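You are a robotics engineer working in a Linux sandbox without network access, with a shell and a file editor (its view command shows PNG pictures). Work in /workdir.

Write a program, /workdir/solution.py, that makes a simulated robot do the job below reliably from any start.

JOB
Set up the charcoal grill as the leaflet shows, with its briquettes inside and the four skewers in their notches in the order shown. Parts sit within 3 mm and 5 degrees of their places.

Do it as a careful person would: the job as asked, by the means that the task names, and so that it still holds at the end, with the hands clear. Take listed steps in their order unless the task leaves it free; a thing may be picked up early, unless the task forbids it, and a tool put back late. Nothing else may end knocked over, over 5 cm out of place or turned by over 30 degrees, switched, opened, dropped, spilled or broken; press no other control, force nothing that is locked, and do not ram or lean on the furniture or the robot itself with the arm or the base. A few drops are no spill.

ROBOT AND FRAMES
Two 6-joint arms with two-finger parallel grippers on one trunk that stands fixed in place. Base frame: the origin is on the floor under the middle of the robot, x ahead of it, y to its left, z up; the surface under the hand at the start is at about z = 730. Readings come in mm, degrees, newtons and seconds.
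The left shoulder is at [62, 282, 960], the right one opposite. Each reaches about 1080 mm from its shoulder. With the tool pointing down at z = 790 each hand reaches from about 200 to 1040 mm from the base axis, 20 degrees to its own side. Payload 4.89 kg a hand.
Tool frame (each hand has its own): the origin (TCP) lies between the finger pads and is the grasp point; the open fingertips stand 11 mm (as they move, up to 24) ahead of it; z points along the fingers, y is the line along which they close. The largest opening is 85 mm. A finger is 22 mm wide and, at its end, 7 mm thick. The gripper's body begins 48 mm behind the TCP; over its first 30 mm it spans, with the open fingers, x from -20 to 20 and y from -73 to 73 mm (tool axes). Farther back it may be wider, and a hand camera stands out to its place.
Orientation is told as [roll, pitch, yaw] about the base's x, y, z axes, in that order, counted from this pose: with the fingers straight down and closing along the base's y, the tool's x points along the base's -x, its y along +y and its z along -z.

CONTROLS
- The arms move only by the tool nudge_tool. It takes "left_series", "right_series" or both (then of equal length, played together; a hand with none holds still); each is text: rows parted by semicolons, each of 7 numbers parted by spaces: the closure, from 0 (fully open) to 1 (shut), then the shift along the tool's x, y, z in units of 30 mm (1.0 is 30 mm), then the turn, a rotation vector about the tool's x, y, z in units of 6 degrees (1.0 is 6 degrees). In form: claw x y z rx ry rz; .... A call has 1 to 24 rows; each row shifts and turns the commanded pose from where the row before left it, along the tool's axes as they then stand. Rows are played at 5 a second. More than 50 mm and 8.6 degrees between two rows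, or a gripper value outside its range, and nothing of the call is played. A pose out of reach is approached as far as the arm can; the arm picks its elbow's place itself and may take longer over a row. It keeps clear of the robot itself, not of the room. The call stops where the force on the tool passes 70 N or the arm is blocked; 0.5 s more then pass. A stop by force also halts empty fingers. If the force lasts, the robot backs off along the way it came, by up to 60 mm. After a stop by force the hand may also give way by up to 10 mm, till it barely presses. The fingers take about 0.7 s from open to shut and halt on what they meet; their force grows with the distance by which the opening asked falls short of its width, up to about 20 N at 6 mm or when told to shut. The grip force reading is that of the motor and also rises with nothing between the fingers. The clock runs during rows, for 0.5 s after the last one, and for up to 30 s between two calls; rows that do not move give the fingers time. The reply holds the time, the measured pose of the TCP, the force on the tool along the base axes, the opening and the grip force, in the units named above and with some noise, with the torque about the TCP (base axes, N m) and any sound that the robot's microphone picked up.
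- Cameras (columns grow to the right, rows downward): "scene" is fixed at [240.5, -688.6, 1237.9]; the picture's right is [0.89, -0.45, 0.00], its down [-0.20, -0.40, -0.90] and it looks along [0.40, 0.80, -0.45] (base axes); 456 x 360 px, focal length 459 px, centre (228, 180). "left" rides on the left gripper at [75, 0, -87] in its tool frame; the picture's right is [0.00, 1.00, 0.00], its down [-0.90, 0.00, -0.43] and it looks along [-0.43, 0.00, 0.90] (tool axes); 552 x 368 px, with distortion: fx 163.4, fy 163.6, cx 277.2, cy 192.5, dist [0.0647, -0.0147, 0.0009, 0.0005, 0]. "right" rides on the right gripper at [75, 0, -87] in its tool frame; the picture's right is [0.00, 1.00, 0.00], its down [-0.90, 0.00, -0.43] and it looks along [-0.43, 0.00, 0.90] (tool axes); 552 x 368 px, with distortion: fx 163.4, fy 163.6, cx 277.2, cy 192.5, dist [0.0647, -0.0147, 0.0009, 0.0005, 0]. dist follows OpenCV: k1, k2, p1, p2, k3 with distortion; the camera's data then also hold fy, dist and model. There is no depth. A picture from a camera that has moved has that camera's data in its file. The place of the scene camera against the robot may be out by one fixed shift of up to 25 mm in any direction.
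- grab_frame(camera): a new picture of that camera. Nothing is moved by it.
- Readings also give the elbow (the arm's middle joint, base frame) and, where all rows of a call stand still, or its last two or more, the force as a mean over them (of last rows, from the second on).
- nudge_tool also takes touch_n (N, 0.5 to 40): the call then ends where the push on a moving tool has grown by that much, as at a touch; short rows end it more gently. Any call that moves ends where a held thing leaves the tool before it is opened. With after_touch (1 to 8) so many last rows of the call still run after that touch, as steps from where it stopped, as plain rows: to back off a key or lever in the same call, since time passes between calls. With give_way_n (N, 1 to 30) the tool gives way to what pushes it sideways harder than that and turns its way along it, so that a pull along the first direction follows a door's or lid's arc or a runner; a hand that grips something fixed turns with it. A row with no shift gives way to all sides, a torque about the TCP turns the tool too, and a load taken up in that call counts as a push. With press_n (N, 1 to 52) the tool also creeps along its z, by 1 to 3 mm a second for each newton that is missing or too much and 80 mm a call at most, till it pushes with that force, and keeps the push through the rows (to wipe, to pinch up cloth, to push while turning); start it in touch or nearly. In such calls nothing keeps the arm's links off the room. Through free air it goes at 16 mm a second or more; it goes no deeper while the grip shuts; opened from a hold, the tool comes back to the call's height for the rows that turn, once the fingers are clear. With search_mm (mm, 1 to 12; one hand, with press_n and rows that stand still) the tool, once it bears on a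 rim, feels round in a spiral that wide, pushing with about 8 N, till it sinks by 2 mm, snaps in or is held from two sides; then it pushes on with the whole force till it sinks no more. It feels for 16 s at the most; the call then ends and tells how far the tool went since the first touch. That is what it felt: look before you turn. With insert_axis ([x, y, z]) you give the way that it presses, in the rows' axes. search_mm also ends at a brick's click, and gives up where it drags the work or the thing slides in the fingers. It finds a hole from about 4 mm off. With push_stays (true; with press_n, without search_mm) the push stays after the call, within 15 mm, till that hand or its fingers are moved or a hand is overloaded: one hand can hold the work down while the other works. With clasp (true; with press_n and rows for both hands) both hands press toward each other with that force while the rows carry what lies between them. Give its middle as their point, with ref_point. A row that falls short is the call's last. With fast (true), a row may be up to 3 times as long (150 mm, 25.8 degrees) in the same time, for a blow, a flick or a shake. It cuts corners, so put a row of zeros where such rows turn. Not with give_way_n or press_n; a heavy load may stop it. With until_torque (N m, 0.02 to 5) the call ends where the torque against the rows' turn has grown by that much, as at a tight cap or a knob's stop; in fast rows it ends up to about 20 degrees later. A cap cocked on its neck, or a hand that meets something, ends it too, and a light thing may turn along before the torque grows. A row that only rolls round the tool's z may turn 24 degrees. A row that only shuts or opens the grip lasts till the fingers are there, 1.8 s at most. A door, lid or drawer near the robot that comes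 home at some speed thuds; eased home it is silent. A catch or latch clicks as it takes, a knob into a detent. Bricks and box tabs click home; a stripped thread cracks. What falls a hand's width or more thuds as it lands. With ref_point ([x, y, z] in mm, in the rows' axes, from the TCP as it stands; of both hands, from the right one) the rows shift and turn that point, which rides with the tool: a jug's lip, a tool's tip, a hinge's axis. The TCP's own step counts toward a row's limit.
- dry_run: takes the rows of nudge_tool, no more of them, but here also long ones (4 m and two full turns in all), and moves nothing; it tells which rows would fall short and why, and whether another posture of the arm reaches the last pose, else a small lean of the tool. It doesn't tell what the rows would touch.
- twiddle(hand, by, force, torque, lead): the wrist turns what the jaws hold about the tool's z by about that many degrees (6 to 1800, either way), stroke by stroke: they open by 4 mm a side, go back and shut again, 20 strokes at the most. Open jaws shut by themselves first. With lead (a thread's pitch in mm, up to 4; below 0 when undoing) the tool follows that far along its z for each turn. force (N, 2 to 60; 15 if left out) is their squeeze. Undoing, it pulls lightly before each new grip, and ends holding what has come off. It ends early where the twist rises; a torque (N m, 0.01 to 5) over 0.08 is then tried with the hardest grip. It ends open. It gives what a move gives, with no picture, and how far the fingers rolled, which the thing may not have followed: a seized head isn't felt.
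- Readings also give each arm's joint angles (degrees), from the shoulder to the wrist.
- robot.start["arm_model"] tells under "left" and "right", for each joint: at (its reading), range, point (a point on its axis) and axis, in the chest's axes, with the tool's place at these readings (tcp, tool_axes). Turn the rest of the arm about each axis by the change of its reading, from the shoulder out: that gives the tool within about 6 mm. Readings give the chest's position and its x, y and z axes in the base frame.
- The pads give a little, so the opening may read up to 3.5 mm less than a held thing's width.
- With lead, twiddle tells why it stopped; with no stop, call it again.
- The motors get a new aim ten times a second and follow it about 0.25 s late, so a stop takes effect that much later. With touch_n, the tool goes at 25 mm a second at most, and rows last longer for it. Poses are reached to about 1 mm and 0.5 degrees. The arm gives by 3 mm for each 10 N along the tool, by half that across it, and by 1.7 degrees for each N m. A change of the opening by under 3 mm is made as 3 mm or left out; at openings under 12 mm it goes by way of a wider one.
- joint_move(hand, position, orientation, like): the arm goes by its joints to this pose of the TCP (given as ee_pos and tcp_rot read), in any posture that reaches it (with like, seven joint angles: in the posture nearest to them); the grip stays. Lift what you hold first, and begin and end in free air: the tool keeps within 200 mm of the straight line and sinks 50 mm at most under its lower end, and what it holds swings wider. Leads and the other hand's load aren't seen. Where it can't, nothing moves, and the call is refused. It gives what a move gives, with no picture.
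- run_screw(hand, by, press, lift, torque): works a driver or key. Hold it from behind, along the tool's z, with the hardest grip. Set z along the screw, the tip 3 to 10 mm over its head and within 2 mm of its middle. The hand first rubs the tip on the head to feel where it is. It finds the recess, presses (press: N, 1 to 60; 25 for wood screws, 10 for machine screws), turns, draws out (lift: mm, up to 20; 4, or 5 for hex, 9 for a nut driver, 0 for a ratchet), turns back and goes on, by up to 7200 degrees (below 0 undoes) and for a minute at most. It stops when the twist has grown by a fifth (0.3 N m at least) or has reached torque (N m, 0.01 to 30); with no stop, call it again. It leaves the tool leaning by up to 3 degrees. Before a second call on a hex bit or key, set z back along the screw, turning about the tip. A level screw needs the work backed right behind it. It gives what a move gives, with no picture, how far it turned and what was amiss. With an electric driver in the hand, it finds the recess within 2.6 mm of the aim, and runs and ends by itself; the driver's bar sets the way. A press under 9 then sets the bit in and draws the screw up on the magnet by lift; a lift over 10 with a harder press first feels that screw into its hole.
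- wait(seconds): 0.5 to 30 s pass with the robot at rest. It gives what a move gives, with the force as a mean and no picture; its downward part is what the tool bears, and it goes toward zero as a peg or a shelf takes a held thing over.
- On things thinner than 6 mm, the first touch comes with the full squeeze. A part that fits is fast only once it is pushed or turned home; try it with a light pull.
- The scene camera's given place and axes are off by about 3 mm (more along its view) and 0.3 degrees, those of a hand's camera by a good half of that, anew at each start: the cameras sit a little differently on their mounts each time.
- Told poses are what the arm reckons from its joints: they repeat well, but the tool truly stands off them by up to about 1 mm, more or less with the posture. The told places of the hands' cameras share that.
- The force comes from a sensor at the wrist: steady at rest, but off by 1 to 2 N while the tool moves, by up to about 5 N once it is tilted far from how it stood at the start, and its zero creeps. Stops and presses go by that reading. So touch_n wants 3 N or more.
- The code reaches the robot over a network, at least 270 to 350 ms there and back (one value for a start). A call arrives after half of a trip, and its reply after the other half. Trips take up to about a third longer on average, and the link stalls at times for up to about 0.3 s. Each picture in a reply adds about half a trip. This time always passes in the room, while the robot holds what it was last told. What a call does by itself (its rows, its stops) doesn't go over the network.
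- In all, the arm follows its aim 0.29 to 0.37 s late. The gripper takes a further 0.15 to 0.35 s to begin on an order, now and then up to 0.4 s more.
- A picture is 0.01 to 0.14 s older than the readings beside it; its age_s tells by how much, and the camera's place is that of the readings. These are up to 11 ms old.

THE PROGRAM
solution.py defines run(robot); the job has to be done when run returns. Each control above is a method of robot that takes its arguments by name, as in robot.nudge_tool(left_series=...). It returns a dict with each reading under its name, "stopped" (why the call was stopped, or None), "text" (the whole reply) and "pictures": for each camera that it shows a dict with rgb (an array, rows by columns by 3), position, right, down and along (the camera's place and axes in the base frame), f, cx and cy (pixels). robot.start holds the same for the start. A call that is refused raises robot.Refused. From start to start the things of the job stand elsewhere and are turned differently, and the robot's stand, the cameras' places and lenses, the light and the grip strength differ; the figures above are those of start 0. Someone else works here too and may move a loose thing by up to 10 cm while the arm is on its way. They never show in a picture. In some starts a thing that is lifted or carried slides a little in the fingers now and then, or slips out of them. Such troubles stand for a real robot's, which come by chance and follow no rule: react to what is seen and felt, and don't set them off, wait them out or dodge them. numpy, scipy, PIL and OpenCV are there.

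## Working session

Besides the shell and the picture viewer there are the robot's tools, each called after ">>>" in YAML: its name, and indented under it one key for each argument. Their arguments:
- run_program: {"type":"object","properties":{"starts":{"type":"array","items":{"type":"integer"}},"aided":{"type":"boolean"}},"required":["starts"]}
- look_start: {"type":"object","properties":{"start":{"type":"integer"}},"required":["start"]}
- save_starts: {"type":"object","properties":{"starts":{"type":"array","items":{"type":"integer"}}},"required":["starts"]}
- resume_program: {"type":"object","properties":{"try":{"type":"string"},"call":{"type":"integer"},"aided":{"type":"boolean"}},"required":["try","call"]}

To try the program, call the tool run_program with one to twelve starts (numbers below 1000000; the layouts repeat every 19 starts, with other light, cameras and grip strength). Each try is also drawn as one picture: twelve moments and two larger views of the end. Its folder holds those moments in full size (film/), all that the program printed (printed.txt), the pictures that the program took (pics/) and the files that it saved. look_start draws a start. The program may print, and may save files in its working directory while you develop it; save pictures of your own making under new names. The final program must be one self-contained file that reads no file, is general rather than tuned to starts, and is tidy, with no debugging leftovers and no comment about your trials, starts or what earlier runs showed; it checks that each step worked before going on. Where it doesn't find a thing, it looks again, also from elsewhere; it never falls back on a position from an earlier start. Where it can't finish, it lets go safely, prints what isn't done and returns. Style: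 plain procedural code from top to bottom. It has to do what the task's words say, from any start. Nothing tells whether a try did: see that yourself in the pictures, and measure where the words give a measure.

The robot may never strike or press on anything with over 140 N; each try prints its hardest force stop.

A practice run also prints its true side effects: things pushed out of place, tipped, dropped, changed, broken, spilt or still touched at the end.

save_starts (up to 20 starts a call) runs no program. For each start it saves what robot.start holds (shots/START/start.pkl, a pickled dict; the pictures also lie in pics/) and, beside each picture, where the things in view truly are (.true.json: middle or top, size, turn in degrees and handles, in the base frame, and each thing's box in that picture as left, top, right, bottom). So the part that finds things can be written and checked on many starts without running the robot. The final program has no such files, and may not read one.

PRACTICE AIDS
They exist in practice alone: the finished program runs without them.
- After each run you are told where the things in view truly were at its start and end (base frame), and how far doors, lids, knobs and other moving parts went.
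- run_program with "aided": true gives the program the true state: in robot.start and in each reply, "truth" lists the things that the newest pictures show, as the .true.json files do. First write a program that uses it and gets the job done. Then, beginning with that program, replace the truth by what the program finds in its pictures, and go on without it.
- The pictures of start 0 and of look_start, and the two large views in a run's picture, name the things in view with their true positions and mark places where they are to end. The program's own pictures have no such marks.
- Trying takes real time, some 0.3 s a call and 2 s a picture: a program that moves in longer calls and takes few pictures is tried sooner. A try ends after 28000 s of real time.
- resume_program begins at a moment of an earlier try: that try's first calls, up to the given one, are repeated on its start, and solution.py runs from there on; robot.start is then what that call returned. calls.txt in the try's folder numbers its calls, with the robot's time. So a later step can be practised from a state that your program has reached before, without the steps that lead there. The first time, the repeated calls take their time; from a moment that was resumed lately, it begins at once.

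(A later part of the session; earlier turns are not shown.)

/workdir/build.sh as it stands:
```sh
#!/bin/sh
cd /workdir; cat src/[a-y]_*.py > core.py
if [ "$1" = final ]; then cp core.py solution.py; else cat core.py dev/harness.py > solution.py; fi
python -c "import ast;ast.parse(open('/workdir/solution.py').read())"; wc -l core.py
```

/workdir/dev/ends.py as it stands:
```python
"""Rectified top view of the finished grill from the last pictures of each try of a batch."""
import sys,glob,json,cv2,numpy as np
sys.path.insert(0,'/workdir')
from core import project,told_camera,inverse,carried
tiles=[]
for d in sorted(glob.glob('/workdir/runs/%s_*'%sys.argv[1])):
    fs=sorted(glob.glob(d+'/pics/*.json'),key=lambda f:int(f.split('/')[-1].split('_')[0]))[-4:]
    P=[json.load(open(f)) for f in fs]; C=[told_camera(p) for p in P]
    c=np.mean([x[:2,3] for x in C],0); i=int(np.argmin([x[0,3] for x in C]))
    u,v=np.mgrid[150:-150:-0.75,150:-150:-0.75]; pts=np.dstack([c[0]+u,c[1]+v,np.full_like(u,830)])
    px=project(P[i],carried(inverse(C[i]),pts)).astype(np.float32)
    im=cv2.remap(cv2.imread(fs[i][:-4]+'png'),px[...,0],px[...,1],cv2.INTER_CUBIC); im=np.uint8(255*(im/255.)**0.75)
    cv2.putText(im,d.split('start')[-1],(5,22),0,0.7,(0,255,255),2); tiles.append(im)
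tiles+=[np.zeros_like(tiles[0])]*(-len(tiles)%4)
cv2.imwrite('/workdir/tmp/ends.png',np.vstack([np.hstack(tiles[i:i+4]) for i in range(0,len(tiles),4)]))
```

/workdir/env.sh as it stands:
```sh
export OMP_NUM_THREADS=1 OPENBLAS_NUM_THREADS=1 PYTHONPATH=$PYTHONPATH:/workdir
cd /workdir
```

>>> run_program:
  starts: [1020,1023,1027,1028]
  aided: true

```text
start 1020: the program ran to its end; ended at 386 s after 153 calls; force stops 0; side effects: none; picture: runs/040_start1020/film.png
truly, at the start (base frame, mm): grill base middle [613.0, 122.0, 781.0], turned -91.0 degrees; ash pan middle [541.0, 299.0, 739.0], turned -177.0 degrees; fire grate middle [659.0, 463.0, 740.0], turned 175.0 degrees; charcoal briquette middle [496.0, 208.0, 742.0], turned -81.0 degrees; charcoal briquette middle [883.0, 511.0, 742.0], turned 119.0 degrees; charcoal briquette middle [755.0, 316.0, 742.0], turned 59.0 degrees; charcoal briquette middle [884.0, 321.0, 742.0], turned 164.0 degrees; charcoal briquette middle [678.0, 302.0, 742.0], turned -120.0 degrees; long clay wall middle [805.0, 95.0, 773.0], turned -87.0 degrees; short clay wall middle [761.0, 152.0, 773.0], turned -87.0 degrees; long clay wall middle [845.0, 97.0, 773.0], turned -87.0 degrees; short clay wall middle [769.0, 32.0, 773.0], turned -87.0 degrees; notched rail middle [742.0, -183.0, 739.0], turned -87.0 degrees; notched rail middle [816.0, -227.0, 739.0], turned -98.0 degrees; tomato skewer middle [563.0, -192.0, 758.0], turned -96.0 degrees; shallot skewer middle [577.0, -68.0, 758.0], turned -96.0 degrees
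truly, at the end (base frame, mm): grill base middle [613.0, 122.0, 781.0], turned -91.0 degrees; ash pan middle [613.0, 121.0, 759.0], turned 89.0 degrees; fire grate middle [613.0, 121.0, 772.0], turned 89.0 degrees; charcoal briquette middle [496.0, 208.0, 742.0], turned -81.0 degrees; charcoal briquette middle [883.0, 511.0, 742.0], turned 119.0 degrees; charcoal briquette middle [755.0, 316.0, 742.0], turned 59.0 degrees; charcoal briquette middle [884.0, 321.0, 742.0], turned 164.0 degrees; charcoal briquette middle [678.0, 302.0, 742.0], turned -120.0 degrees; long clay wall middle [805.0, 95.0, 773.0], turned -87.0 degrees; short clay wall middle [761.0, 152.0, 773.0], turned -87.0 degrees; long clay wall middle [845.0, 97.0, 773.0], turned -87.0 degrees; short clay wall middle [769.0, 32.0, 773.0], turned -87.0 degrees; notched rail middle [742.0, -183.0, 739.0], turned -87.0 degrees; notched rail middle [816.0, -227.0, 739.0], turned -98.0 degrees; tomato skewer middle [563.0, -192.0, 758.0], turned -96.0 degrees; shallot skewer middle [577.0, -68.0, 758.0], turned -96.0 degrees

start 1023: the program ran to its end; ended at 393 s after 155 calls; force stops 0; side effects: none; picture: runs/040_start1023/film.png
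truly, at the start (base frame, mm): grill base middle [669.0, 100.0, 781.0], turned -89.0 degrees; ash pan middle [610.0, 321.0, 739.0], turned 103.0 degrees; fire grate middle [741.0, 364.0, 740.0], turned -88.0 degrees; charcoal briquette middle [827.0, 403.0, 742.0], turned -47.0 degrees; charcoal briquette middle [897.0, 318.0, 742.0], turned -173.0 degrees; charcoal briquette middle [624.0, 495.0, 742.0], turned 134.0 degrees; charcoal briquette middle [930.0, 504.0, 742.0], turned 91.0 degrees; charcoal briquette middle [829.0, 480.0, 742.0], turned -78.0 degrees; long clay wall middle [831.0, 95.0, 773.0], turned -94.0 degrees; short clay wall middle [795.0, 158.0, 773.0], turned -94.0 degrees; long clay wall middle [871.0, 92.0, 773.0], turned -94.0 degrees; short clay wall middle [787.0, 38.0, 773.0], turned -94.0 degrees; notched rail middle [777.0, -193.0, 739.0], turned -89.0 degrees; notched rail middle [958.0, -159.0, 739.0], turned -74.0 degrees; tomato skewer middle [641.0, -227.0, 758.0], turned -73.0 degrees; shallot skewer middle [604.0, -108.0, 758.0], turned -73.0 degrees
truly, at the end (base frame, mm): grill base middle [669.0, 100.0, 781.0], turned -89.0 degrees; ash pan middle [670.0, 99.0, 759.0], turned 91.0 degrees; fire grate middle [670.0, 100.0, 772.0], turned -89.0 degrees; charcoal briquette middle [827.0, 403.0, 742.0], turned -47.0 degrees; charcoal briquette middle [897.0, 318.0, 742.0], turned -173.0 degrees; charcoal briquette middle [624.0, 495.0, 742.0], turned 134.0 degrees; charcoal briquette middle [930.0, 504.0, 742.0], turned 91.0 degrees; charcoal briquette middle [829.0, 480.0, 742.0], turned -78.0 degrees; long clay wall middle [831.0, 95.0, 773.0], turned -94.0 degrees; short clay wall middle [795.0, 158.0, 773.0], turned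 -94.0 degrees; long clay wall middle [871.0, 92.0, 773.0], turned -94.0 degrees; short clay wall middle [787.0, 38.0, 773.0], turned -94.0 degrees; notched rail middle [777.0, -193.0, 739.0], turned -89.0 degrees; notched rail middle [958.0, -159.0, 739.0], turned -74.0 degrees; tomato skewer middle [641.0, -227.0, 758.0], turned -73.0 degrees; shallot skewer middle [604.0, -108.0, 758.0], turned -73.0 degrees

start 1027: the program ran to its end; ended at 403 s after 158 calls; force stops 0; side effects: none; picture: runs/040_start1027/film.png
truly, at the start (base frame, mm): grill base middle [524.0, 126.0, 781.0], turned -94.0 degrees; ash pan middle [388.0, 311.0, 739.0], turned -88.0 degrees; fire grate middle [524.0, 391.0, 740.0], turned -116.0 degrees; charcoal briquette middle [679.0, 447.0, 742.0], turned -2.0 degrees; charcoal briquette middle [842.0, 513.0, 742.0], turned 119.0 degrees; charcoal briquette middle [689.0, 334.0, 742.0], turned 142.0 degrees; charcoal briquette middle [721.0, 261.0, 742.0], turned 90.0 degrees; charcoal briquette middle [783.0, 151.0, 742.0], turned 114.0 degrees; long clay wall middle [675.0, 110.0, 773.0], turned -90.0 degrees; short clay wall middle [635.0, 170.0, 773.0], turned -90.0 degrees; long clay wall middle [715.0, 110.0, 773.0], turned -90.0 degrees; short clay wall middle [635.0, 50.0, 773.0], turned -90.0 degrees; notched rail middle [634.0, -149.0, 739.0], turned -91.0 degrees; notched rail middle [689.0, -178.0, 739.0], turned -82.0 degrees; tomato skewer middle [495.0, -229.0, 758.0], turned -75.0 degrees; shallot skewer middle [463.0, -109.0, 758.0], turned -75.0 degrees
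truly, at the end (base frame, mm): grill base middle [524.0, 126.0, 781.0], turned -94.0 degrees; ash pan middle [525.0, 127.0, 759.0], turned -94.0 degrees; fire grate middle [524.0, 127.0, 772.0], turned -94.0 degrees; charcoal briquette middle [679.0, 447.0, 742.0], turned -2.0 degrees; charcoal briquette middle [842.0, 513.0, 742.0], turned 119.0 degrees; charcoal briquette middle [689.0, 334.0, 742.0], turned 142.0 degrees; charcoal briquette middle [721.0, 261.0, 742.0], turned 90.0 degrees; charcoal briquette middle [783.0, 151.0, 742.0], turned 114.0 degrees; long clay wall middle [675.0, 110.0, 773.0], turned -90.0 degrees; short clay wall middle [635.0, 170.0, 773.0], turned -90.0 degrees; long clay wall middle [715.0, 110.0, 773.0], turned -90.0 degrees; short clay wall middle [635.0, 50.0, 773.0], turned -90.0 degrees; notched rail middle [634.0, -149.0, 739.0], turned -91.0 degrees; notched rail middle [689.0, -178.0, 739.0], turned -82.0 degrees; tomato skewer middle [495.0, -229.0, 758.0], turned -75.0 degrees; shallot skewer middle [463.0, -109.0, 758.0], turned -75.0 degrees

start 1028: the program ran to its end; ended at 385 s after 153 calls; force stops 0; side effects: none; picture: runs/040_start1028/film.png
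truly, at the start (base frame, mm): grill base middle [563.0, 195.0, 781.0], turned -85.0 degrees; ash pan middle [477.0, 429.0, 739.0], turned -124.0 degrees; fire grate middle [617.0, 527.0, 740.0], turned -95.0 degrees; charcoal briquette middle [438.0, 274.0, 742.0], turned 33.0 degrees; charcoal briquette middle [880.0, 508.0, 742.0], turned -155.0 degrees; charcoal briquette middle [614.0, 388.0, 742.0], turned 42.0 degrees; charcoal briquette middle [820.0, 490.0, 742.0], turned 16.0 degrees; charcoal briquette middle [723.0, 477.0, 742.0], turned 67.0 degrees; long clay wall middle [752.0, 239.0, 773.0], turned -72.0 degrees; short clay wall middle [696.0, 284.0, 773.0], turned -72.0 degrees; long clay wall middle [791.0, 251.0, 773.0], turned -72.0 degrees; short clay wall middle [732.0, 169.0, 773.0], turned -72.0 degrees; notched rail middle [699.0, -111.0, 739.0], turned -79.0 degrees; notched rail middle [854.0, -139.0, 739.0], turned 88.0 degrees; tomato skewer middle [540.0, -151.0, 758.0], turned -64.0 degrees; shallot skewer middle [486.0, -40.0, 758.0], turned -64.0 degrees
truly, at the end (base frame, mm): grill base middle [563.0, 195.0, 781.0], turned -85.0 degrees; ash pan middle [562.0, 195.0, 759.0], turned -85.0 degrees; fire grate middle [564.0, 195.0, 772.0], turned -85.0 degrees; charcoal briquette middle [438.0, 274.0, 742.0], turned 33.0 degrees; charcoal briquette middle [880.0, 508.0, 742.0], turned -155.0 degrees; charcoal briquette middle [614.0, 388.0, 742.0], turned 42.0 degrees; charcoal briquette middle [820.0, 490.0, 742.0], turned 16.0 degrees; charcoal briquette middle [723.0, 477.0, 742.0], turned 67.0 degrees; long clay wall middle [752.0, 239.0, 773.0], turned -72.0 degrees; short clay wall middle [696.0, 284.0, 773.0], turned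 -72.0 degrees; long clay wall middle [791.0, 251.0, 773.0], turned -72.0 degrees; short clay wall middle [732.0, 169.0, 773.0], turned -72.0 degrees; notched rail middle [699.0, -111.0, 739.0], turned -79.0 degrees; notched rail middle [854.0, -139.0, 739.0], turned 88.0 degrees; tomato skewer middle [540.0, -151.0, 758.0], turned -64.0 degrees; shallot skewer middle [486.0, -40.0, 758.0], turned -64.0 degrees
```

```bash
cd /workdir && . ./env.sh; ./build.sh final; cmp core.py solution.py && echo same; awk 'length>120' solution.py; wc -l solution.py; python -m pyflakes solution.py 2>&1 | head; python -c "import ast;ast.parse(open('solution.py').read())"; cp solution.py final_v19.py; ls runs | tail -5
```

```text
1694 core.py
same
1694 solution.py
python3.13: No module named pyflakes
039_start1028
040_start1020
040_start1023
040_start1027
040_start1028
```

>>> run_program:
  starts: [1100,1101,1102,1103,1104,1105,1106,1107,1108,1109,1110,1111]
  aided: false

```text
start 1100: the program ran to its end; ended at 972 s after 427 calls; force stops 0; side effects: none; picture: runs/041_start1100/film.png
truly, at the start (base frame, mm): grill base middle [670.0, 107.0, 781.0], turned -89.0 degrees; ash pan middle [597.0, 405.0, 739.0], turned 75.0 degrees; fire grate middle [803.0, 499.0, 740.0], turned 151.0 degrees; charcoal briquette middle [710.0, 341.0, 742.0], turned -71.0 degrees; charcoal briquette middle [817.0, 326.0, 742.0], turned -126.0 degrees; charcoal briquette middle [700.0, 265.0, 742.0], turned -108.0 degrees; charcoal briquette middle [886.0, 350.0, 742.0], turned -174.0 degrees; charcoal briquette middle [916.0, 168.0, 742.0], turned -176.0 degrees; long clay wall middle [825.0, 110.0, 773.0], turned -90.0 degrees; short clay wall middle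 [785.0, 170.0, 773.0], turned -90.0 degrees; long clay wall middle [865.0, 110.0, 773.0], turned -90.0 degrees; short clay wall middle [785.0, 50.0, 773.0], turned -90.0 degrees; notched rail middle [785.0, -145.0, 739.0], turned -90.0 degrees; notched rail middle [852.0, -174.0, 739.0], turned -84.0 degrees; tomato skewer middle [671.0, -193.0, 758.0], turned -92.0 degrees; shallot skewer middle [675.0, -69.0, 758.0], turned -92.0 degrees
truly, at the end (base frame, mm): grill base middle [670.0, 107.0, 781.0], turned -89.0 degrees; ash pan middle [669.0, 108.0, 759.0], turned 91.0 degrees; fire grate middle [670.0, 107.0, 772.0], turned 91.0 degrees; charcoal briquette middle [668.0, 138.0, 784.0], turned -89.0 degrees; charcoal briquette middle [670.0, 108.0, 784.0], turned -89.0 degrees; charcoal briquette middle [669.0, 170.0, 784.0], turned -89.0 degrees; charcoal briquette middle [670.0, 76.0, 784.0], turned 92.0 degrees; charcoal briquette middle [671.0, 43.0, 784.0], turned 91.0 degrees; long clay wall middle [720.0, 109.0, 785.0], turned -89.0 degrees; short clay wall middle [673.0, 7.0, 785.0], turned -179.0 degrees; long clay wall middle [619.0, 106.0, 785.0], turned -89.0 degrees; short clay wall middle [666.0, 207.0, 785.0], turned 1.0 degrees; notched rail middle [719.0, 108.0, 829.0], turned -89.0 degrees; notched rail middle [620.0, 105.0, 829.0], turned -88.0 degrees; tomato skewer middle [668.0, 173.0, 829.0], turned -88.0 degrees; shallot skewer middle [669.0, 128.0, 829.0], turned -88.0 degrees

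start 1101: the program ran to its end; ended at 1051 s after 470 calls; force stops 0; side effects: none; picture: runs/041_start1101/film.png
truly, at the start (base frame, mm): grill base middle [655.0, 216.0, 781.0], turned -77.0 degrees; ash pan middle [605.0, 445.0, 739.0], turned -90.0 degrees; fire grate middle [773.0, 473.0, 740.0], turned -115.0 degrees; charcoal briquette middle [515.0, 401.0, 742.0], turned 95.0 degrees; charcoal briquette middle [893.0, 452.0, 742.0], turned 47.0 degrees; charcoal briquette middle [536.0, 584.0, 742.0], turned -27.0 degrees; charcoal briquette middle [608.0, 607.0, 742.0], turned -67.0 degrees; charcoal briquette middle [820.0, 642.0, 742.0], turned -146.0 degrees; long clay wall middle [859.0, 199.0, 773.0], turned -100.0 degrees; short clay wall middle [831.0, 266.0, 773.0], turned -100.0 degrees; long clay wall middle [899.0, 192.0, 773.0], turned -100.0 degrees; short clay wall middle [809.0, 147.0, 773.0], turned -100.0 degrees; notched rail middle [768.0, -55.0, 739.0], turned -85.0 degrees; notched rail middle [880.0, -86.0, 739.0], turned -103.0 degrees; tomato skewer middle [596.0, -116.0, 758.0], turned -96.0 degrees; shallot skewer middle [609.0, 7.0, 758.0], turned -96.0 degrees
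truly, at the end (base frame, mm): grill base middle [655.0, 216.0, 781.0], turned -77.0 degrees; ash pan middle [655.0, 216.0, 759.0], turned -77.0 degrees; fire grate middle [655.0, 215.0, 772.0], turned -77.0 degrees; charcoal briquette middle [640.0, 276.0, 784.0], turned 103.0 degrees; charcoal briquette middle [647.0, 246.0, 784.0], turned 103.0 degrees; charcoal briquette middle [662.0, 186.0, 784.0], turned -77.0 degrees; charcoal briquette middle [655.0, 215.0, 784.0], turned -77.0 degrees; charcoal briquette middle [669.0, 154.0, 784.0], turned 103.0 degrees; long clay wall middle [704.0, 226.0, 785.0], turned -77.0 degrees; short clay wall middle [632.0, 313.0, 785.0], turned -167.0 degrees; long clay wall middle [606.0, 204.0, 785.0], turned -77.0 degrees; short clay wall middle [677.0, 118.0, 785.0], turned -167.0 degrees; notched rail middle [606.0, 205.0, 829.0], turned -77.0 degrees; notched rail middle [703.0, 226.0, 829.0], turned -77.0 degrees; tomato skewer middle [640.0, 280.0, 829.0], turned -77.0 degrees; shallot skewer middle [650.0, 238.0, 829.0], turned -77.0 degrees

start 1102: the program ran to its end; ended at 1030 s after 458 calls; force stops 0; side effects: none; picture: runs/041_start1102/film.png
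truly, at the start (base frame, mm): grill base middle [573.0, 102.0, 781.0], turned -92.0 degrees; ash pan middle [435.0, 304.0, 739.0], turned 95.0 degrees; fire grate middle [583.0, 450.0, 740.0], turned 67.0 degrees; charcoal briquette middle [647.0, -148.0, 742.0], turned 74.0 degrees; charcoal briquette middle [755.0, 392.0, 742.0], turned 50.0 degrees; charcoal briquette middle [861.0, 439.0, 742.0], turned 138.0 degrees; charcoal briquette middle [791.0, 266.0, 742.0], turned 122.0 degrees; charcoal briquette middle [548.0, 268.0, 742.0], turned -115.0 degrees; long clay wall middle [725.0, 110.0, 773.0], turned -90.0 degrees; short clay wall middle [685.0, 170.0, 773.0], turned -90.0 degrees; long clay wall middle [765.0, 110.0, 773.0], turned -90.0 degrees; short clay wall middle [685.0, 50.0, 773.0], turned -90.0 degrees; notched rail middle [823.0, -93.0, 739.0], turned -97.0 degrees; notched rail middle [748.0, -230.0, 739.0], turned -94.0 degrees; tomato skewer middle [510.0, -230.0, 758.0], turned -77.0 degrees; shallot skewer middle [483.0, -109.0, 758.0], turned -77.0 degrees
truly, at the end (base frame, mm): grill base middle [573.0, 102.0, 781.0], turned -92.0 degrees; ash pan middle [574.0, 102.0, 759.0], turned 88.0 degrees; fire grate middle [573.0, 102.0, 772.0], turned 88.0 degrees; charcoal briquette middle [571.0, 40.0, 784.0], turned 88.0 degrees; charcoal briquette middle [575.0, 134.0, 784.0], turned 88.0 degrees; charcoal briquette middle [573.0, 102.0, 784.0], turned 88.0 degrees; charcoal briquette middle [572.0, 71.0, 784.0], turned 88.0 degrees; charcoal briquette middle [576.0, 165.0, 784.0], turned -92.0 degrees; long clay wall middle [623.0, 100.0, 785.0], turned -92.0 degrees; short clay wall middle [571.0, 2.0, 785.0], turned 178.0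 degrees; long clay wall middle [523.0, 104.0, 785.0], turned -92.0 degrees; short clay wall middle [577.0, 202.0, 785.0], turned -2.0 degrees; notched rail middle [623.0, 101.0, 829.0], turned -92.0 degrees; notched rail middle [524.0, 104.0, 829.0], turned -92.0 degrees; tomato skewer middle [575.0, 168.0, 829.0], turned -92.0 degrees; shallot skewer middle [574.0, 124.0, 829.0], turned -92.0 degrees

start 1103: the program ran to its end; ended at 1122 s after 509 calls; force stops 0; side effects: none; picture: runs/041_start1103/film.png
truly, at the start (base frame, mm): grill base middle [524.0, 126.0, 781.0], turned -94.0 degrees; ash pan middle [388.0, 311.0, 739.0], turned -88.0 degrees; fire grate middle [524.0, 391.0, 740.0], turned -116.0 degrees; charcoal briquette middle [679.0, 447.0, 742.0], turned -2.0 degrees; charcoal briquette middle [842.0, 513.0, 742.0], turned 119.0 degrees; charcoal briquette middle [689.0, 334.0, 742.0], turned 142.0 degrees; charcoal briquette middle [721.0, 261.0, 742.0], turned 90.0 degrees; charcoal briquette middle [783.0, 151.0, 742.0], turned 114.0 degrees; long clay wall middle [675.0, 110.0, 773.0], turned -90.0 degrees; short clay wall middle [635.0, 170.0, 773.0], turned -90.0 degrees; long clay wall middle [715.0, 110.0, 773.0], turned -90.0 degrees; short clay wall middle [635.0, 50.0, 773.0], turned -90.0 degrees; notched rail middle [634.0, -149.0, 739.0], turned -91.0 degrees; notched rail middle [689.0, -178.0, 739.0], turned -82.0 degrees; tomato skewer middle [495.0, -229.0, 758.0], turned -75.0 degrees; shallot skewer middle [463.0, -109.0, 758.0], turned -75.0 degrees
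truly, at the end (base frame, mm): grill base middle [524.0, 126.0, 781.0], turned -94.0 degrees; ash pan middle [524.0, 126.0, 759.0], turned -94.0 degrees; fire grate middle [524.0, 126.0, 772.0], turned -93.0 degrees; charcoal briquette middle [523.0, 126.0, 784.0], turned -94.0 degrees; charcoal briquette middle [525.0, 158.0, 784.0], turned 87.0 degrees; charcoal briquette middle [519.0, 62.0, 784.0], turned 86.0 degrees; charcoal briquette middle [528.0, 188.0, 784.0], turned 86.0 degrees; charcoal briquette middle [522.0, 95.0, 784.0], turned 86.0 degrees; long clay wall middle [473.0, 128.0, 785.0], turned -94.0 degrees; short clay wall middle [529.0, 227.0, 785.0], turned -4.0 degrees; long clay wall middle [574.0, 123.0, 785.0], turned -94.0 degrees; short clay wall middle [517.0, 26.0, 785.0], turned -4.0 degrees; notched rail middle [474.0, 130.0, 829.0], turned -94.0 degrees; notched rail middle [574.0, 123.0, 829.0], turned -94.0 degrees; tomato skewer middle [528.0, 192.0, 829.0], turned -94.0 degrees; shallot skewer middle [525.0, 148.0, 829.0], turned -94.0 degrees

start 1104: the program ran to its end; ended at 1120 s after 492 calls; force stops 0; side effects: none; picture: runs/041_start1104/film.png
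truly, at the start (base frame, mm): grill base middle [563.0, 195.0, 781.0], turned -85.0 degrees; ash pan middle [477.0, 429.0, 739.0], turned -124.0 degrees; fire grate middle [617.0, 527.0, 740.0], turned -95.0 degrees; charcoal briquette middle [438.0, 274.0, 742.0], turned 33.0 degrees; charcoal briquette middle [880.0, 508.0, 742.0], turned -155.0 degrees; charcoal briquette middle [614.0, 388.0, 742.0], turned 42.0 degrees; charcoal briquette middle [820.0, 490.0, 742.0], turned 16.0 degrees; charcoal briquette middle [723.0, 477.0, 742.0], turned 67.0 degrees; long clay wall middle [752.0, 239.0, 773.0], turned -72.0 degrees; short clay wall middle [696.0, 284.0, 773.0], turned -72.0 degrees; long clay wall middle [791.0, 251.0, 773.0], turned -72.0 degrees; short clay wall middle [732.0, 169.0, 773.0], turned -72.0 degrees; notched rail middle [699.0, -111.0, 739.0], turned -79.0 degrees; notched rail middle [854.0, -139.0, 739.0], turned 88.0 degrees; tomato skewer middle [540.0, -151.0, 758.0], turned -64.0 degrees; shallot skewer middle [486.0, -40.0, 758.0], turned -64.0 degrees
truly, at the end (base frame, mm): grill base middle [563.0, 195.0, 781.0], turned -85.0 degrees; ash pan middle [563.0, 195.0, 759.0], turned -85.0 degrees; fire grate middle [564.0, 195.0, 772.0], turned -85.0 degrees; charcoal briquette middle [559.0, 257.0, 784.0], turned 95.0 degrees; charcoal briquette middle [566.0, 164.0, 784.0], turned 95.0 degrees; charcoal briquette middle [561.0, 226.0, 784.0], turned 95.0 degrees; charcoal briquette middle [569.0, 133.0, 784.0], turned -85.0 degrees; charcoal briquette middle [563.0, 195.0, 784.0], turned 95.0 degrees; long clay wall middle [514.0, 191.0, 785.0], turned -85.0 degrees; short clay wall middle [555.0, 295.0, 785.0], turned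 5.0 degrees; long clay wall middle [613.0, 200.0, 785.0], turned -85.0 degrees; short clay wall middle [572.0, 95.0, 785.0], turned 5.0 degrees; notched rail middle [513.0, 191.0, 829.0], turned -85.0 degrees; notched rail middle [613.0, 199.0, 829.0], turned 95.0 degrees; tomato skewer middle [558.0, 261.0, 829.0], turned -85.0 degrees; shallot skewer middle [563.0, 217.0, 829.0], turned -85.0 degrees

start 1105: the program ran to its end; ended at 1005 s after 444 calls; force stops 0; side effects: none; picture: runs/041_start1105/film.png
truly, at the start (base frame, mm): grill base middle [659.0, 151.0, 781.0], turned 82.0 degrees; ash pan middle [596.0, 406.0, 739.0], turned 90.0 degrees; fire grate middle [715.0, 389.0, 740.0], turned -98.0 degrees; charcoal briquette middle [843.0, 529.0, 742.0], turned 136.0 degrees; charcoal briquette middle [832.0, 382.0, 742.0], turned 102.0 degrees; charcoal briquette middle [956.0, 196.0, 742.0], turned -168.0 degrees; charcoal briquette middle [933.0, 395.0, 742.0], turned -100.0 degrees; charcoal briquette middle [991.0, 540.0, 742.0], turned -41.0 degrees; long clay wall middle [847.0, 200.0, 773.0], turned -93.0 degrees; short clay wall middle [810.0, 262.0, 773.0], turned -93.0 degrees; long clay wall middle [887.0, 198.0, 773.0], turned -93.0 degrees; short clay wall middle [804.0, 142.0, 773.0], turned -93.0 degrees; notched rail middle [819.0, -123.0, 739.0], turned -103.0 degrees; notched rail middle [974.0, -144.0, 739.0], turned -79.0 degrees; tomato skewer middle [664.0, -140.0, 758.0], turned -91.0 degrees; shallot skewer middle [666.0, -16.0, 758.0], turned -91.0 degrees
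truly, at the end (base frame, mm): grill base middle [659.0, 151.0, 781.0], turned 82.0 degrees; ash pan middle [660.0, 151.0, 759.0], turned 81.0 degrees; fire grate middle [660.0, 151.0, 772.0], turned -98.0 degrees; charcoal briquette middle [655.0, 120.0, 784.0], turned 82.0 degrees; charcoal briquette middle [650.0, 89.0, 784.0], turned 81.0 degrees; charcoal briquette middle [669.0, 213.0, 784.0], turned -98.0 degrees; charcoal briquette middle [664.0, 182.0, 784.0], turned -99.0 degrees; charcoal briquette middle [659.0, 150.0, 784.0], turned -98.0 degrees; long clay wall middle [709.0, 143.0, 785.0], turned -98.0 degrees; short clay wall middle [645.0, 52.0, 785.0], turned 171.0 degrees; long clay wall middle [611.0, 158.0, 785.0], turned -98.0 degrees; short clay wall middle [673.0, 250.0, 785.0], turned -9.0 degrees; notched rail middle [709.0, 143.0, 829.0], turned -99.0 degrees; notched rail middle [610.0, 158.0, 829.0], turned -99.0 degrees; tomato skewer middle [669.0, 216.0, 829.0], turned -98.0 degrees; shallot skewer middle [663.0, 172.0, 829.0], turned -99.0 degrees

start 1106: the program ran to its end; ended at 1025 s after 448 calls; force stops 0; side effects: none; picture: runs/041_start1106/film.png
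truly, at the start (base frame, mm): grill base middle [519.0, 124.0, 781.0], turned 23.0 degrees; ash pan middle [443.0, 396.0, 739.0], turned 93.0 degrees; fire grate middle [560.0, 349.0, 740.0], turned -103.0 degrees; charcoal briquette middle [795.0, 372.0, 742.0], turned 172.0 degrees; charcoal briquette middle [723.0, 359.0, 742.0], turned -22.0 degrees; charcoal briquette middle [696.0, 467.0, 742.0], turned 100.0 degrees; charcoal briquette middle [737.0, 274.0, 742.0], turned -106.0 degrees; charcoal briquette middle [649.0, 541.0, 742.0], turned -174.0 degrees; long clay wall middle [764.0, 96.0, 773.0], turned -92.0 degrees; short clay wall middle [726.0, 158.0, 773.0], turned -92.0 degrees; long clay wall middle [804.0, 95.0, 773.0], turned -92.0 degrees; short clay wall middle [722.0, 38.0, 773.0], turned -92.0 degrees; notched rail middle [685.0, -146.0, 739.0], turned -83.0 degrees; notched rail middle [836.0, -169.0, 739.0], turned -109.0 degrees; tomato skewer middle [553.0, -157.0, 758.0], turned -89.0 degrees; shallot skewer middle [550.0, -33.0, 758.0], turned -89.0 degrees
truly, at the end (base frame, mm): grill base middle [519.0, 124.0, 781.0], turned 23.0 degrees; ash pan middle [518.0, 123.0, 759.0], turned 23.0 degrees; fire grate middle [520.0, 125.0, 772.0], turned -157.0 degrees; charcoal briquette middle [548.0, 137.0, 784.0], turned -157.0 degrees; charcoal briquette middle [577.0, 149.0, 784.0], turned 23.0 degrees; charcoal briquette middle [490.0, 112.0, 784.0], turned 24.0 degrees; charcoal briquette middle [463.0, 100.0, 784.0], turned -157.0 degrees; charcoal briquette middle [520.0, 124.0, 784.0], turned -156.0 degrees; long clay wall middle [539.0, 78.0, 785.0], turned -157.0 degrees; short clay wall middle [611.0, 164.0, 785.0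], turned -67.0 degrees; long clay wall middle [500.0, 170.0, 785.0], turned -157.0 degrees; short clay wall middle [426.0, 85.0, 785.0], turned -67.0 degrees; notched rail middle [539.0, 78.0, 829.0], turned -157.0 degrees; notched rail middle [500.0, 170.0, 829.0], turned -157.0 degrees; tomato skewer middle [579.0, 150.0, 829.0], turned -157.0 degrees; shallot skewer middle [540.0, 132.0, 829.0], turned -157.0 degrees

start 1107: the program ran to its end; ended at 1052 s after 451 calls; force stops 0; side effects: none; picture: runs/041_start1107/film.png
truly, at the start (base frame, mm): grill base middle [625.0, 128.0, 781.0], turned -93.0 degrees; ash pan middle [512.0, 478.0, 739.0], turned 106.0 degrees; fire grate middle [665.0, 366.0, 740.0], turned -90.0 degrees; charcoal briquette middle [499.0, 263.0, 742.0], turned -137.0 degrees; charcoal briquette middle [846.0, 513.0, 742.0], turned -12.0 degrees; charcoal briquette middle [764.0, 464.0, 742.0], turned 161.0 degrees; charcoal briquette middle [652.0, 539.0, 742.0], turned 109.0 degrees; charcoal briquette middle [837.0, 364.0, 742.0], turned -33.0 degrees; long clay wall middle [803.0, 200.0, 773.0], turned -82.0 degrees; short clay wall middle [756.0, 254.0, 773.0], turned -82.0 degrees; long clay wall middle [843.0, 205.0, 773.0], turned -82.0 degrees; short clay wall middle [772.0, 135.0, 773.0], turned -82.0 degrees; notched rail middle [878.0, -145.0, 739.0], turned 98.0 degrees; notched rail middle [741.0, -131.0, 739.0], turned 128.0 degrees; tomato skewer middle [528.0, -182.0, 758.0], turned -95.0 degrees; shallot skewer middle [539.0, -58.0, 758.0], turned -95.0 degrees
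truly, at the end (base frame, mm): grill base middle [625.0, 128.0, 781.0], turned -93.0 degrees; ash pan middle [626.0, 127.0, 759.0], turned 87.0 degrees; fire grate middle [625.0, 128.0, 772.0], turned -93.0 degrees; charcoal briquette middle [630.0, 191.0, 784.0], turned -93.0 degrees; charcoal briquette middle [624.0, 97.0, 784.0], turned -93.0 degrees; charcoal briquette middle [625.0, 129.0, 784.0], turned 87.0 degrees; charcoal briquette middle [627.0, 160.0, 784.0], turned 87.0 degrees; charcoal briquette middle [622.0, 66.0, 784.0], turned -94.0 degrees; long clay wall middle [676.0, 126.0, 785.0], turned -93.0 degrees; short clay wall middle [620.0, 28.0, 785.0], turned 177.0 degrees; long clay wall middle [576.0, 131.0, 785.0], turned -93.0 degrees; short clay wall middle [631.0, 228.0, 785.0], turned -3.0 degrees; notched rail middle [575.0, 131.0, 829.0], turned 86.0 degrees; notched rail middle [675.0, 125.0, 829.0], turned 86.0 degrees; tomato skewer middle [629.0, 193.0, 829.0], turned -93.0 degrees; shallot skewer middle [627.0, 150.0, 829.0], turned -93.0 degrees

start 1108: the program ran to its end; ended at 1216 s after 551 calls; force stops 0; side effects: none; picture: runs/041_start1108/film.png
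truly, at the start (base frame, mm): grill base middle [683.0, 177.0, 781.0], turned -90.0 degrees; ash pan middle [556.0, 410.0, 739.0], turned -85.0 degrees; fire grate middle [663.0, 407.0, 740.0], turned -96.0 degrees; charcoal briquette middle [576.0, 90.0, 742.0], turned 158.0 degrees; charcoal briquette middle [541.0, 264.0, 742.0], turned -171.0 degrees; charcoal briquette middle [876.0, 471.0, 742.0], turned -110.0 degrees; charcoal briquette middle [649.0, 578.0, 742.0], turned -52.0 degrees; charcoal briquette middle [754.0, 543.0, 742.0], turned 0.0 degrees; long clay wall middle [861.0, 171.0, 773.0], turned -70.0 degrees; short clay wall middle [803.0, 213.0, 773.0], turned -70.0 degrees; long clay wall middle [898.0, 185.0, 773.0], turned -70.0 degrees; short clay wall middle [844.0, 101.0, 773.0], turned -70.0 degrees; notched rail middle [775.0, -87.0, 739.0], turned -88.0 degrees; notched rail middle [870.0, -144.0, 739.0], turned 63.0 degrees; tomato skewer middle [624.0, -176.0, 758.0], turned -79.0 degrees; shallot skewer middle [600.0, -54.0, 758.0], turned -79.0 degrees
truly, at the end (base frame, mm): grill base middle [683.0, 177.0, 781.0], turned -90.0 degrees; ash pan middle [683.0, 176.0, 759.0], turned -90.0 degrees; fire grate middle [683.0, 177.0, 772.0], turned -90.0 degrees; charcoal briquette middle [683.0, 115.0, 784.0], turned 90.0 degrees; charcoal briquette middle [683.0, 239.0, 784.0], turned -91.0 degrees; charcoal briquette middle [683.0, 208.0, 784.0], turned -90.0 degrees; charcoal briquette middle [682.0, 147.0, 784.0], turned -90.0 degrees; charcoal briquette middle [683.0, 176.0, 784.0], turned -90.0 degrees; long clay wall middle [733.0, 176.0, 785.0], turned -90.0 degrees; short clay wall middle [683.0, 277.0, 785.0], turned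 0.0 degrees; long clay wall middle [633.0, 178.0, 785.0], turned -91.0 degrees; short clay wall middle [682.0, 77.0, 785.0], turned 0.0 degrees; notched rail middle [733.0, 176.0, 829.0], turned -91.0 degrees; notched rail middle [633.0, 178.0, 829.0], turned 90.0 degrees; tomato skewer middle [683.0, 243.0, 829.0], turned -90.0 degrees; shallot skewer middle [683.0, 199.0, 829.0], turned -90.0 degrees

start 1109: the program ran to its end; ended at 1048 s after 468 calls; force stops 0; side effects: none; picture: runs/041_start1109/film.png
truly, at the start (base frame, mm): grill base middle [573.0, 115.0, 781.0], turned -121.0 degrees; ash pan middle [547.0, 395.0, 739.0], turned 82.0 degrees; fire grate middle [666.0, 347.0, 740.0], turned -90.0 degrees; charcoal briquette middle [824.0, 368.0, 742.0], turned 60.0 degrees; charcoal briquette middle [827.0, 471.0, 742.0], turned -98.0 degrees; charcoal briquette middle [864.0, 266.0, 742.0], turned -33.0 degrees; charcoal briquette middle [783.0, 541.0, 742.0], turned 126.0 degrees; charcoal briquette middle [709.0, 509.0, 742.0], turned 29.0 degrees; long clay wall middle [821.0, 95.0, 773.0], turned -93.0 degrees; short clay wall middle [784.0, 157.0, 773.0], turned -93.0 degrees; long clay wall middle [861.0, 93.0, 773.0], turned -93.0 degrees; short clay wall middle [778.0, 37.0, 773.0], turned -93.0 degrees; notched rail middle [731.0, -125.0, 739.0], turned -90.0 degrees; notched rail middle [819.0, -161.0, 739.0], turned 110.0 degrees; tomato skewer middle [602.0, -232.0, 758.0], turned -98.0 degrees; shallot skewer middle [619.0, -110.0, 758.0], turned -98.0 degrees
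truly, at the end (base frame, mm): grill base middle [573.0, 115.0, 781.0], turned -121.0 degrees; ash pan middle [573.0, 116.0, 759.0], turned 59.0 degrees; fire grate middle [573.0, 115.0, 772.0], turned -122.0 degrees; charcoal briquette middle [606.0, 169.0, 784.0], turned 58.0 degrees; charcoal briquette middle [574.0, 116.0, 784.0], turned -121.0 degrees; charcoal briquette middle [541.0, 62.0, 784.0], turned -121.0 degrees; charcoal briquette middle [556.0, 87.0, 784.0], turned -121.0 degrees; charcoal briquette middle [590.0, 142.0, 784.0], turned 59.0 degrees; long clay wall middle [617.0, 89.0, 785.0], turned -121.0 degrees; short clay wall middle [624.0, 201.0, 785.0], turned -31.0 degrees; long clay wall middle [530.0, 142.0, 785.0], turned -121.0 degrees; short clay wall middle [520.0, 29.0, 785.0], turned -31.0 degrees; notched rail middle [616.0, 90.0, 829.0], turned -121.0 degrees; notched rail middle [530.0, 141.0, 829.0], turned -121.0 degrees; tomato skewer middle [607.0, 172.0, 829.0], turned -121.0 degrees; shallot skewer middle [584.0, 133.0, 829.0], turned -121.0 degrees

start 1110: the program ran to its end; ended at 1248 s after 544 calls; force stops 0; side effects: none; picture: runs/041_start1110/film.png
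truly, at the start (base frame, mm): grill base middle [516.0, 102.0, 781.0], turned -85.0 degrees; ash pan middle [383.0, 406.0, 739.0], turned -82.0 degrees; fire grate middle [496.0, 344.0, 740.0], turned -90.0 degrees; charcoal briquette middle [390.0, 115.0, 742.0], turned -70.0 degrees; charcoal briquette middle [770.0, 450.0, 742.0], turned 46.0 degrees; charcoal briquette middle [549.0, 494.0, 742.0], turned 36.0 degrees; charcoal briquette middle [629.0, 473.0, 742.0], turned -134.0 degrees; charcoal briquette middle [586.0, 308.0, 742.0], turned 147.0 degrees; long clay wall middle [708.0, 109.0, 773.0], turned -72.0 degrees; short clay wall middle [652.0, 155.0, 773.0], turned -72.0 degrees; long clay wall middle [746.0, 122.0, 773.0], turned -72.0 degrees; short clay wall middle [688.0, 40.0, 773.0], turned -72.0 degrees; notched rail middle [596.0, -183.0, 739.0], turned -78.0 degrees; notched rail middle [700.0, -182.0, 739.0], turned 104.0 degrees; tomato skewer middle [423.0, -208.0, 758.0], turned -87.0 degrees; shallot skewer middle [416.0, -84.0, 758.0], turned -87.0 degrees
truly, at the end (base frame, mm): grill base middle [516.0, 102.0, 781.0], turned -85.0 degrees; ash pan middle [517.0, 101.0, 759.0], turned -85.0 degrees; fire grate middle [516.0, 102.0, 772.0], turned -85.0 degrees; charcoal briquette middle [522.0, 40.0, 784.0], turned -86.0 degrees; charcoal briquette middle [514.0, 133.0, 784.0], turned 95.0 degrees; charcoal briquette middle [516.0, 101.0, 784.0], turned -85.0 degrees; charcoal briquette middle [510.0, 164.0, 784.0], turned -85.0 degrees; charcoal briquette middle [519.0, 70.0, 784.0], turned 95.0 degrees; long clay wall middle [466.0, 98.0, 785.0], turned -85.0 degrees; short clay wall middle [507.0, 201.0, 785.0], turned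 5.0 degrees; long clay wall middle [566.0, 106.0, 785.0], turned -85.0 degrees; short clay wall middle [525.0, 2.0, 785.0], turned 5.0 degrees; notched rail middle [466.0, 98.0, 829.0], turned -85.0 degrees; notched rail middle [566.0, 106.0, 829.0], turned 95.0 degrees; tomato skewer middle [510.0, 168.0, 829.0], turned -85.0 degrees; shallot skewer middle [514.0, 124.0, 829.0], turned -85.0 degrees

start 1111: the program ran to its end; ended at 1023 s after 446 calls; force stops 0; side effects: none; picture: runs/041_start1111/film.png
truly, at the start (base frame, mm): grill base middle [514.0, 174.0, 781.0], turned -94.0 degrees; ash pan middle [453.0, 400.0, 739.0], turned 94.0 degrees; fire grate middle [573.0, 402.0, 740.0], turned -91.0 degrees; charcoal briquette middle [705.0, 314.0, 742.0], turned -135.0 degrees; charcoal briquette middle [845.0, 415.0, 742.0], turned -122.0 degrees; charcoal briquette middle [656.0, 408.0, 742.0], turned -147.0 degrees; charcoal briquette middle [733.0, 458.0, 742.0], turned 170.0 degrees; charcoal briquette middle [729.0, 573.0, 742.0], turned -114.0 degrees; long clay wall middle [707.0, 136.0, 773.0], turned -82.0 degrees; short clay wall middle [658.0, 190.0, 773.0], turned -82.0 degrees; long clay wall middle [746.0, 142.0, 773.0], turned -82.0 degrees; short clay wall middle [676.0, 71.0, 773.0], turned -82.0 degrees; notched rail middle [738.0, -167.0, 739.0], turned -100.0 degrees; notched rail middle [675.0, -175.0, 739.0], turned 93.0 degrees; tomato skewer middle [487.0, -171.0, 758.0], turned -105.0 degrees; shallot skewer middle [519.0, -51.0, 758.0], turned -105.0 degrees
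truly, at the end (base frame, mm): grill base middle [514.0, 174.0, 781.0], turned -94.0 degrees; ash pan middle [515.0, 173.0, 759.0], turned 86.0 degrees; fire grate middle [514.0, 174.0, 772.0], turned -94.0 degrees; charcoal briquette middle [517.0, 206.0, 784.0], turned -94.0 degrees; charcoal briquette middle [514.0, 174.0, 784.0], turned -94.0 degrees; charcoal briquette middle [519.0, 237.0, 784.0], turned -94.0 degrees; charcoal briquette middle [510.0, 113.0, 784.0], turned 86.0 degrees; charcoal briquette middle [513.0, 143.0, 784.0], turned -94.0 degrees; long clay wall middle [564.0, 171.0, 785.0], turned -94.0 degrees; short clay wall middle [520.0, 274.0, 785.0], turned -4.0 degrees; long clay wall middle [464.0, 177.0, 785.0], turned -94.0 degrees; short clay wall middle [507.0, 74.0, 785.0], turned -4.0 degrees; notched rail middle [465.0, 178.0, 829.0], turned -94.0 degrees; notched rail middle [565.0, 171.0, 829.0], turned 86.0 degrees; tomato skewer middle [519.0, 240.0, 829.0], turned -94.0 degrees; shallot skewer middle [516.0, 196.0, 829.0], turned -93.0 degrees
```

```bash
cd /workdir && . ./env.sh; for d in runs/041_*; do echo "== $d: $(cat $d/printed.txt | tr '\n' '|')"; done; python dev/ends.py 041; cat tmp/off34.py | head -60
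```

```text
== runs/041_start1100: 
== runs/041_start1101: 
== runs/041_start1102: 
== runs/041_start1103: 
== runs/041_start1104: 
== runs/041_start1105: 
== runs/041_start1106: 
== runs/041_start1107: 
== runs/041_start1108: 
== runs/041_start1109: 
== runs/041_start1110: 
== runs/041_start1111: 
from core import *
D={
900:"573 115 -121|572 115 59|573 115 -121|606 169 59|590 142 -122|541 61 -121|573 116 58|557 87 59|616 89 -121|625 201 -31|531 141 -121|520 30 -31|616 89 -121|531 141 59|607 172 -121|585 134 -121",
901:"516 102 -85|516 101 -85|516 102 -85|522 40 -85|513 133 95|515 101 -86|511 164 -85|519 71 94|466 98 -85|507 201 5|566 106 -85|524 1 5|467 97 -85|567 106 95|510 167 -85|514 123 -85",
902:"514 174 -94|515 173 87|514 174 -94|518 236 -94|514 174 -94|517 205 -94|511 113 87|512 143 -94|564 171 -94|520 274 -3|465 177 -93|507 74 -4|465 178 -94|564 171 86|518 240 -94|516 196 -94",
903:"618 103 -91|618 103 89|619 104 -91|617 72 89|617 104 89|620 137 -91|617 41 88|619 166 -91|668 100 -91|616 2 179|568 104 -91|619 202 -2|668 101 -91|568 104 -91|619 168 -91|619 124 -91",
904:"522 157 -95|522 158 85|523 156 -95|521 126 -95|517 94 -95|523 155 86|525 189 86|529 217 -95|573 153 -95|514 58 175|472 162 -95|530 257 -4|572 153 -95|473 161 -95|528 223 -95|524 179 -95",
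905:"528 200 -93|528 200 -93|528 200 -93|525 137 -93|530 232 -92|526 169 87|528 201 88|531 263 -93|578 198 -92|524 100 177|478 203 -93|532 301 -3|578 198 87|478 203 -93|531 266 -93|529 222 -93",
906:"613 122 -91|614 122 89|614 121 89|612 122 -91|612 90 89|613 153 89|612 59 89|613 184 -91|562 123 -91|612 21 -1|663 122 -91|613 222 -1|663 120 -91|563 123 -91|612 188 -93|613 144 -91",
907:"501 163 -93|500 163 -93|501 162 -93|497 99 87|501 162 -94|502 195 87|499 132 87|504 226 -94|551 160 -93|495 63 177|451 165 -93|506 263 -3|451 166 -93|551 159 -93|505 229 -94|502 185 -96",
908:"586 317 -87|587 317 -88|586 317 -87|583 379 93|586 286 92|589 254 -87|584 350 -88|586 317 93|636 320 -87|590 217 -177|536 315 -87|582 417 3|536 315 -88|636 319 93|583 383 -87|585 339 -87",
909:"669 100 -89|670 100 91|669 100 -89|670 68 -89|670 36 91|670 99 91|669 131 91|669 162 -89|719 102 -89|667 200 1|620 99 -89|672 -1 -179|719 101 -89|619 99 -89|669 166 -89|669 121 -89",
910:"670 107 -89|670 107 92|671 105 91|670 137 -89|670 106 -89|668 168 -89|670 75 91|671 41 91|720 108 -89|673 7 -179|620 107 -88|666 207 1|719 108 -89|620 106 -88|668 173 -89|669 130 -88",
911:"655 216 -77|655 215 -77|654 216 -77|640 277 103|647 246 103|661 185 -77|655 215 -77|668 154 103|704 226 -77|632 314 -167|606 204 -77|678 118 -167|606 204 -77|703 226 -77|640 280 -77|650 237 -77"}
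N=['pan','grate']+['briquette']*5+['long wall','short wall']*2+['rail']*2+['tomato','shallot']
def report(D):
  for s,t in D.items():
    r=np.array([x.split() for x in t.split('|')],float); b=pose(*r[0,:2],0,r[0,2]+180*(r[0,2]<0)); W={}; T=0
    for n,(x,y,a) in zip(N,r[1:]):
        d=min(np.linalg.norm((b@p)[:2,3]-[x,y]) for p in PLACES[n][0]); W[n]=max(W.get(n,0),d); T=max(T,abs((a-r[0,2]+45)%90-45))
    g=pose(*r[2,:2],0,r[2,2]); bg=max(min(np.linalg.norm((g@p)[:2,3]-q[:2]) for p in PLACES['briquette'][0]) for q in r[3:8])
    print(s,' '.join('%s %.1f'%x for x in W.items()),'| briq vs grate %.1f'%bg,'| turn',T)
if __name__=='__main__': report(D)
```

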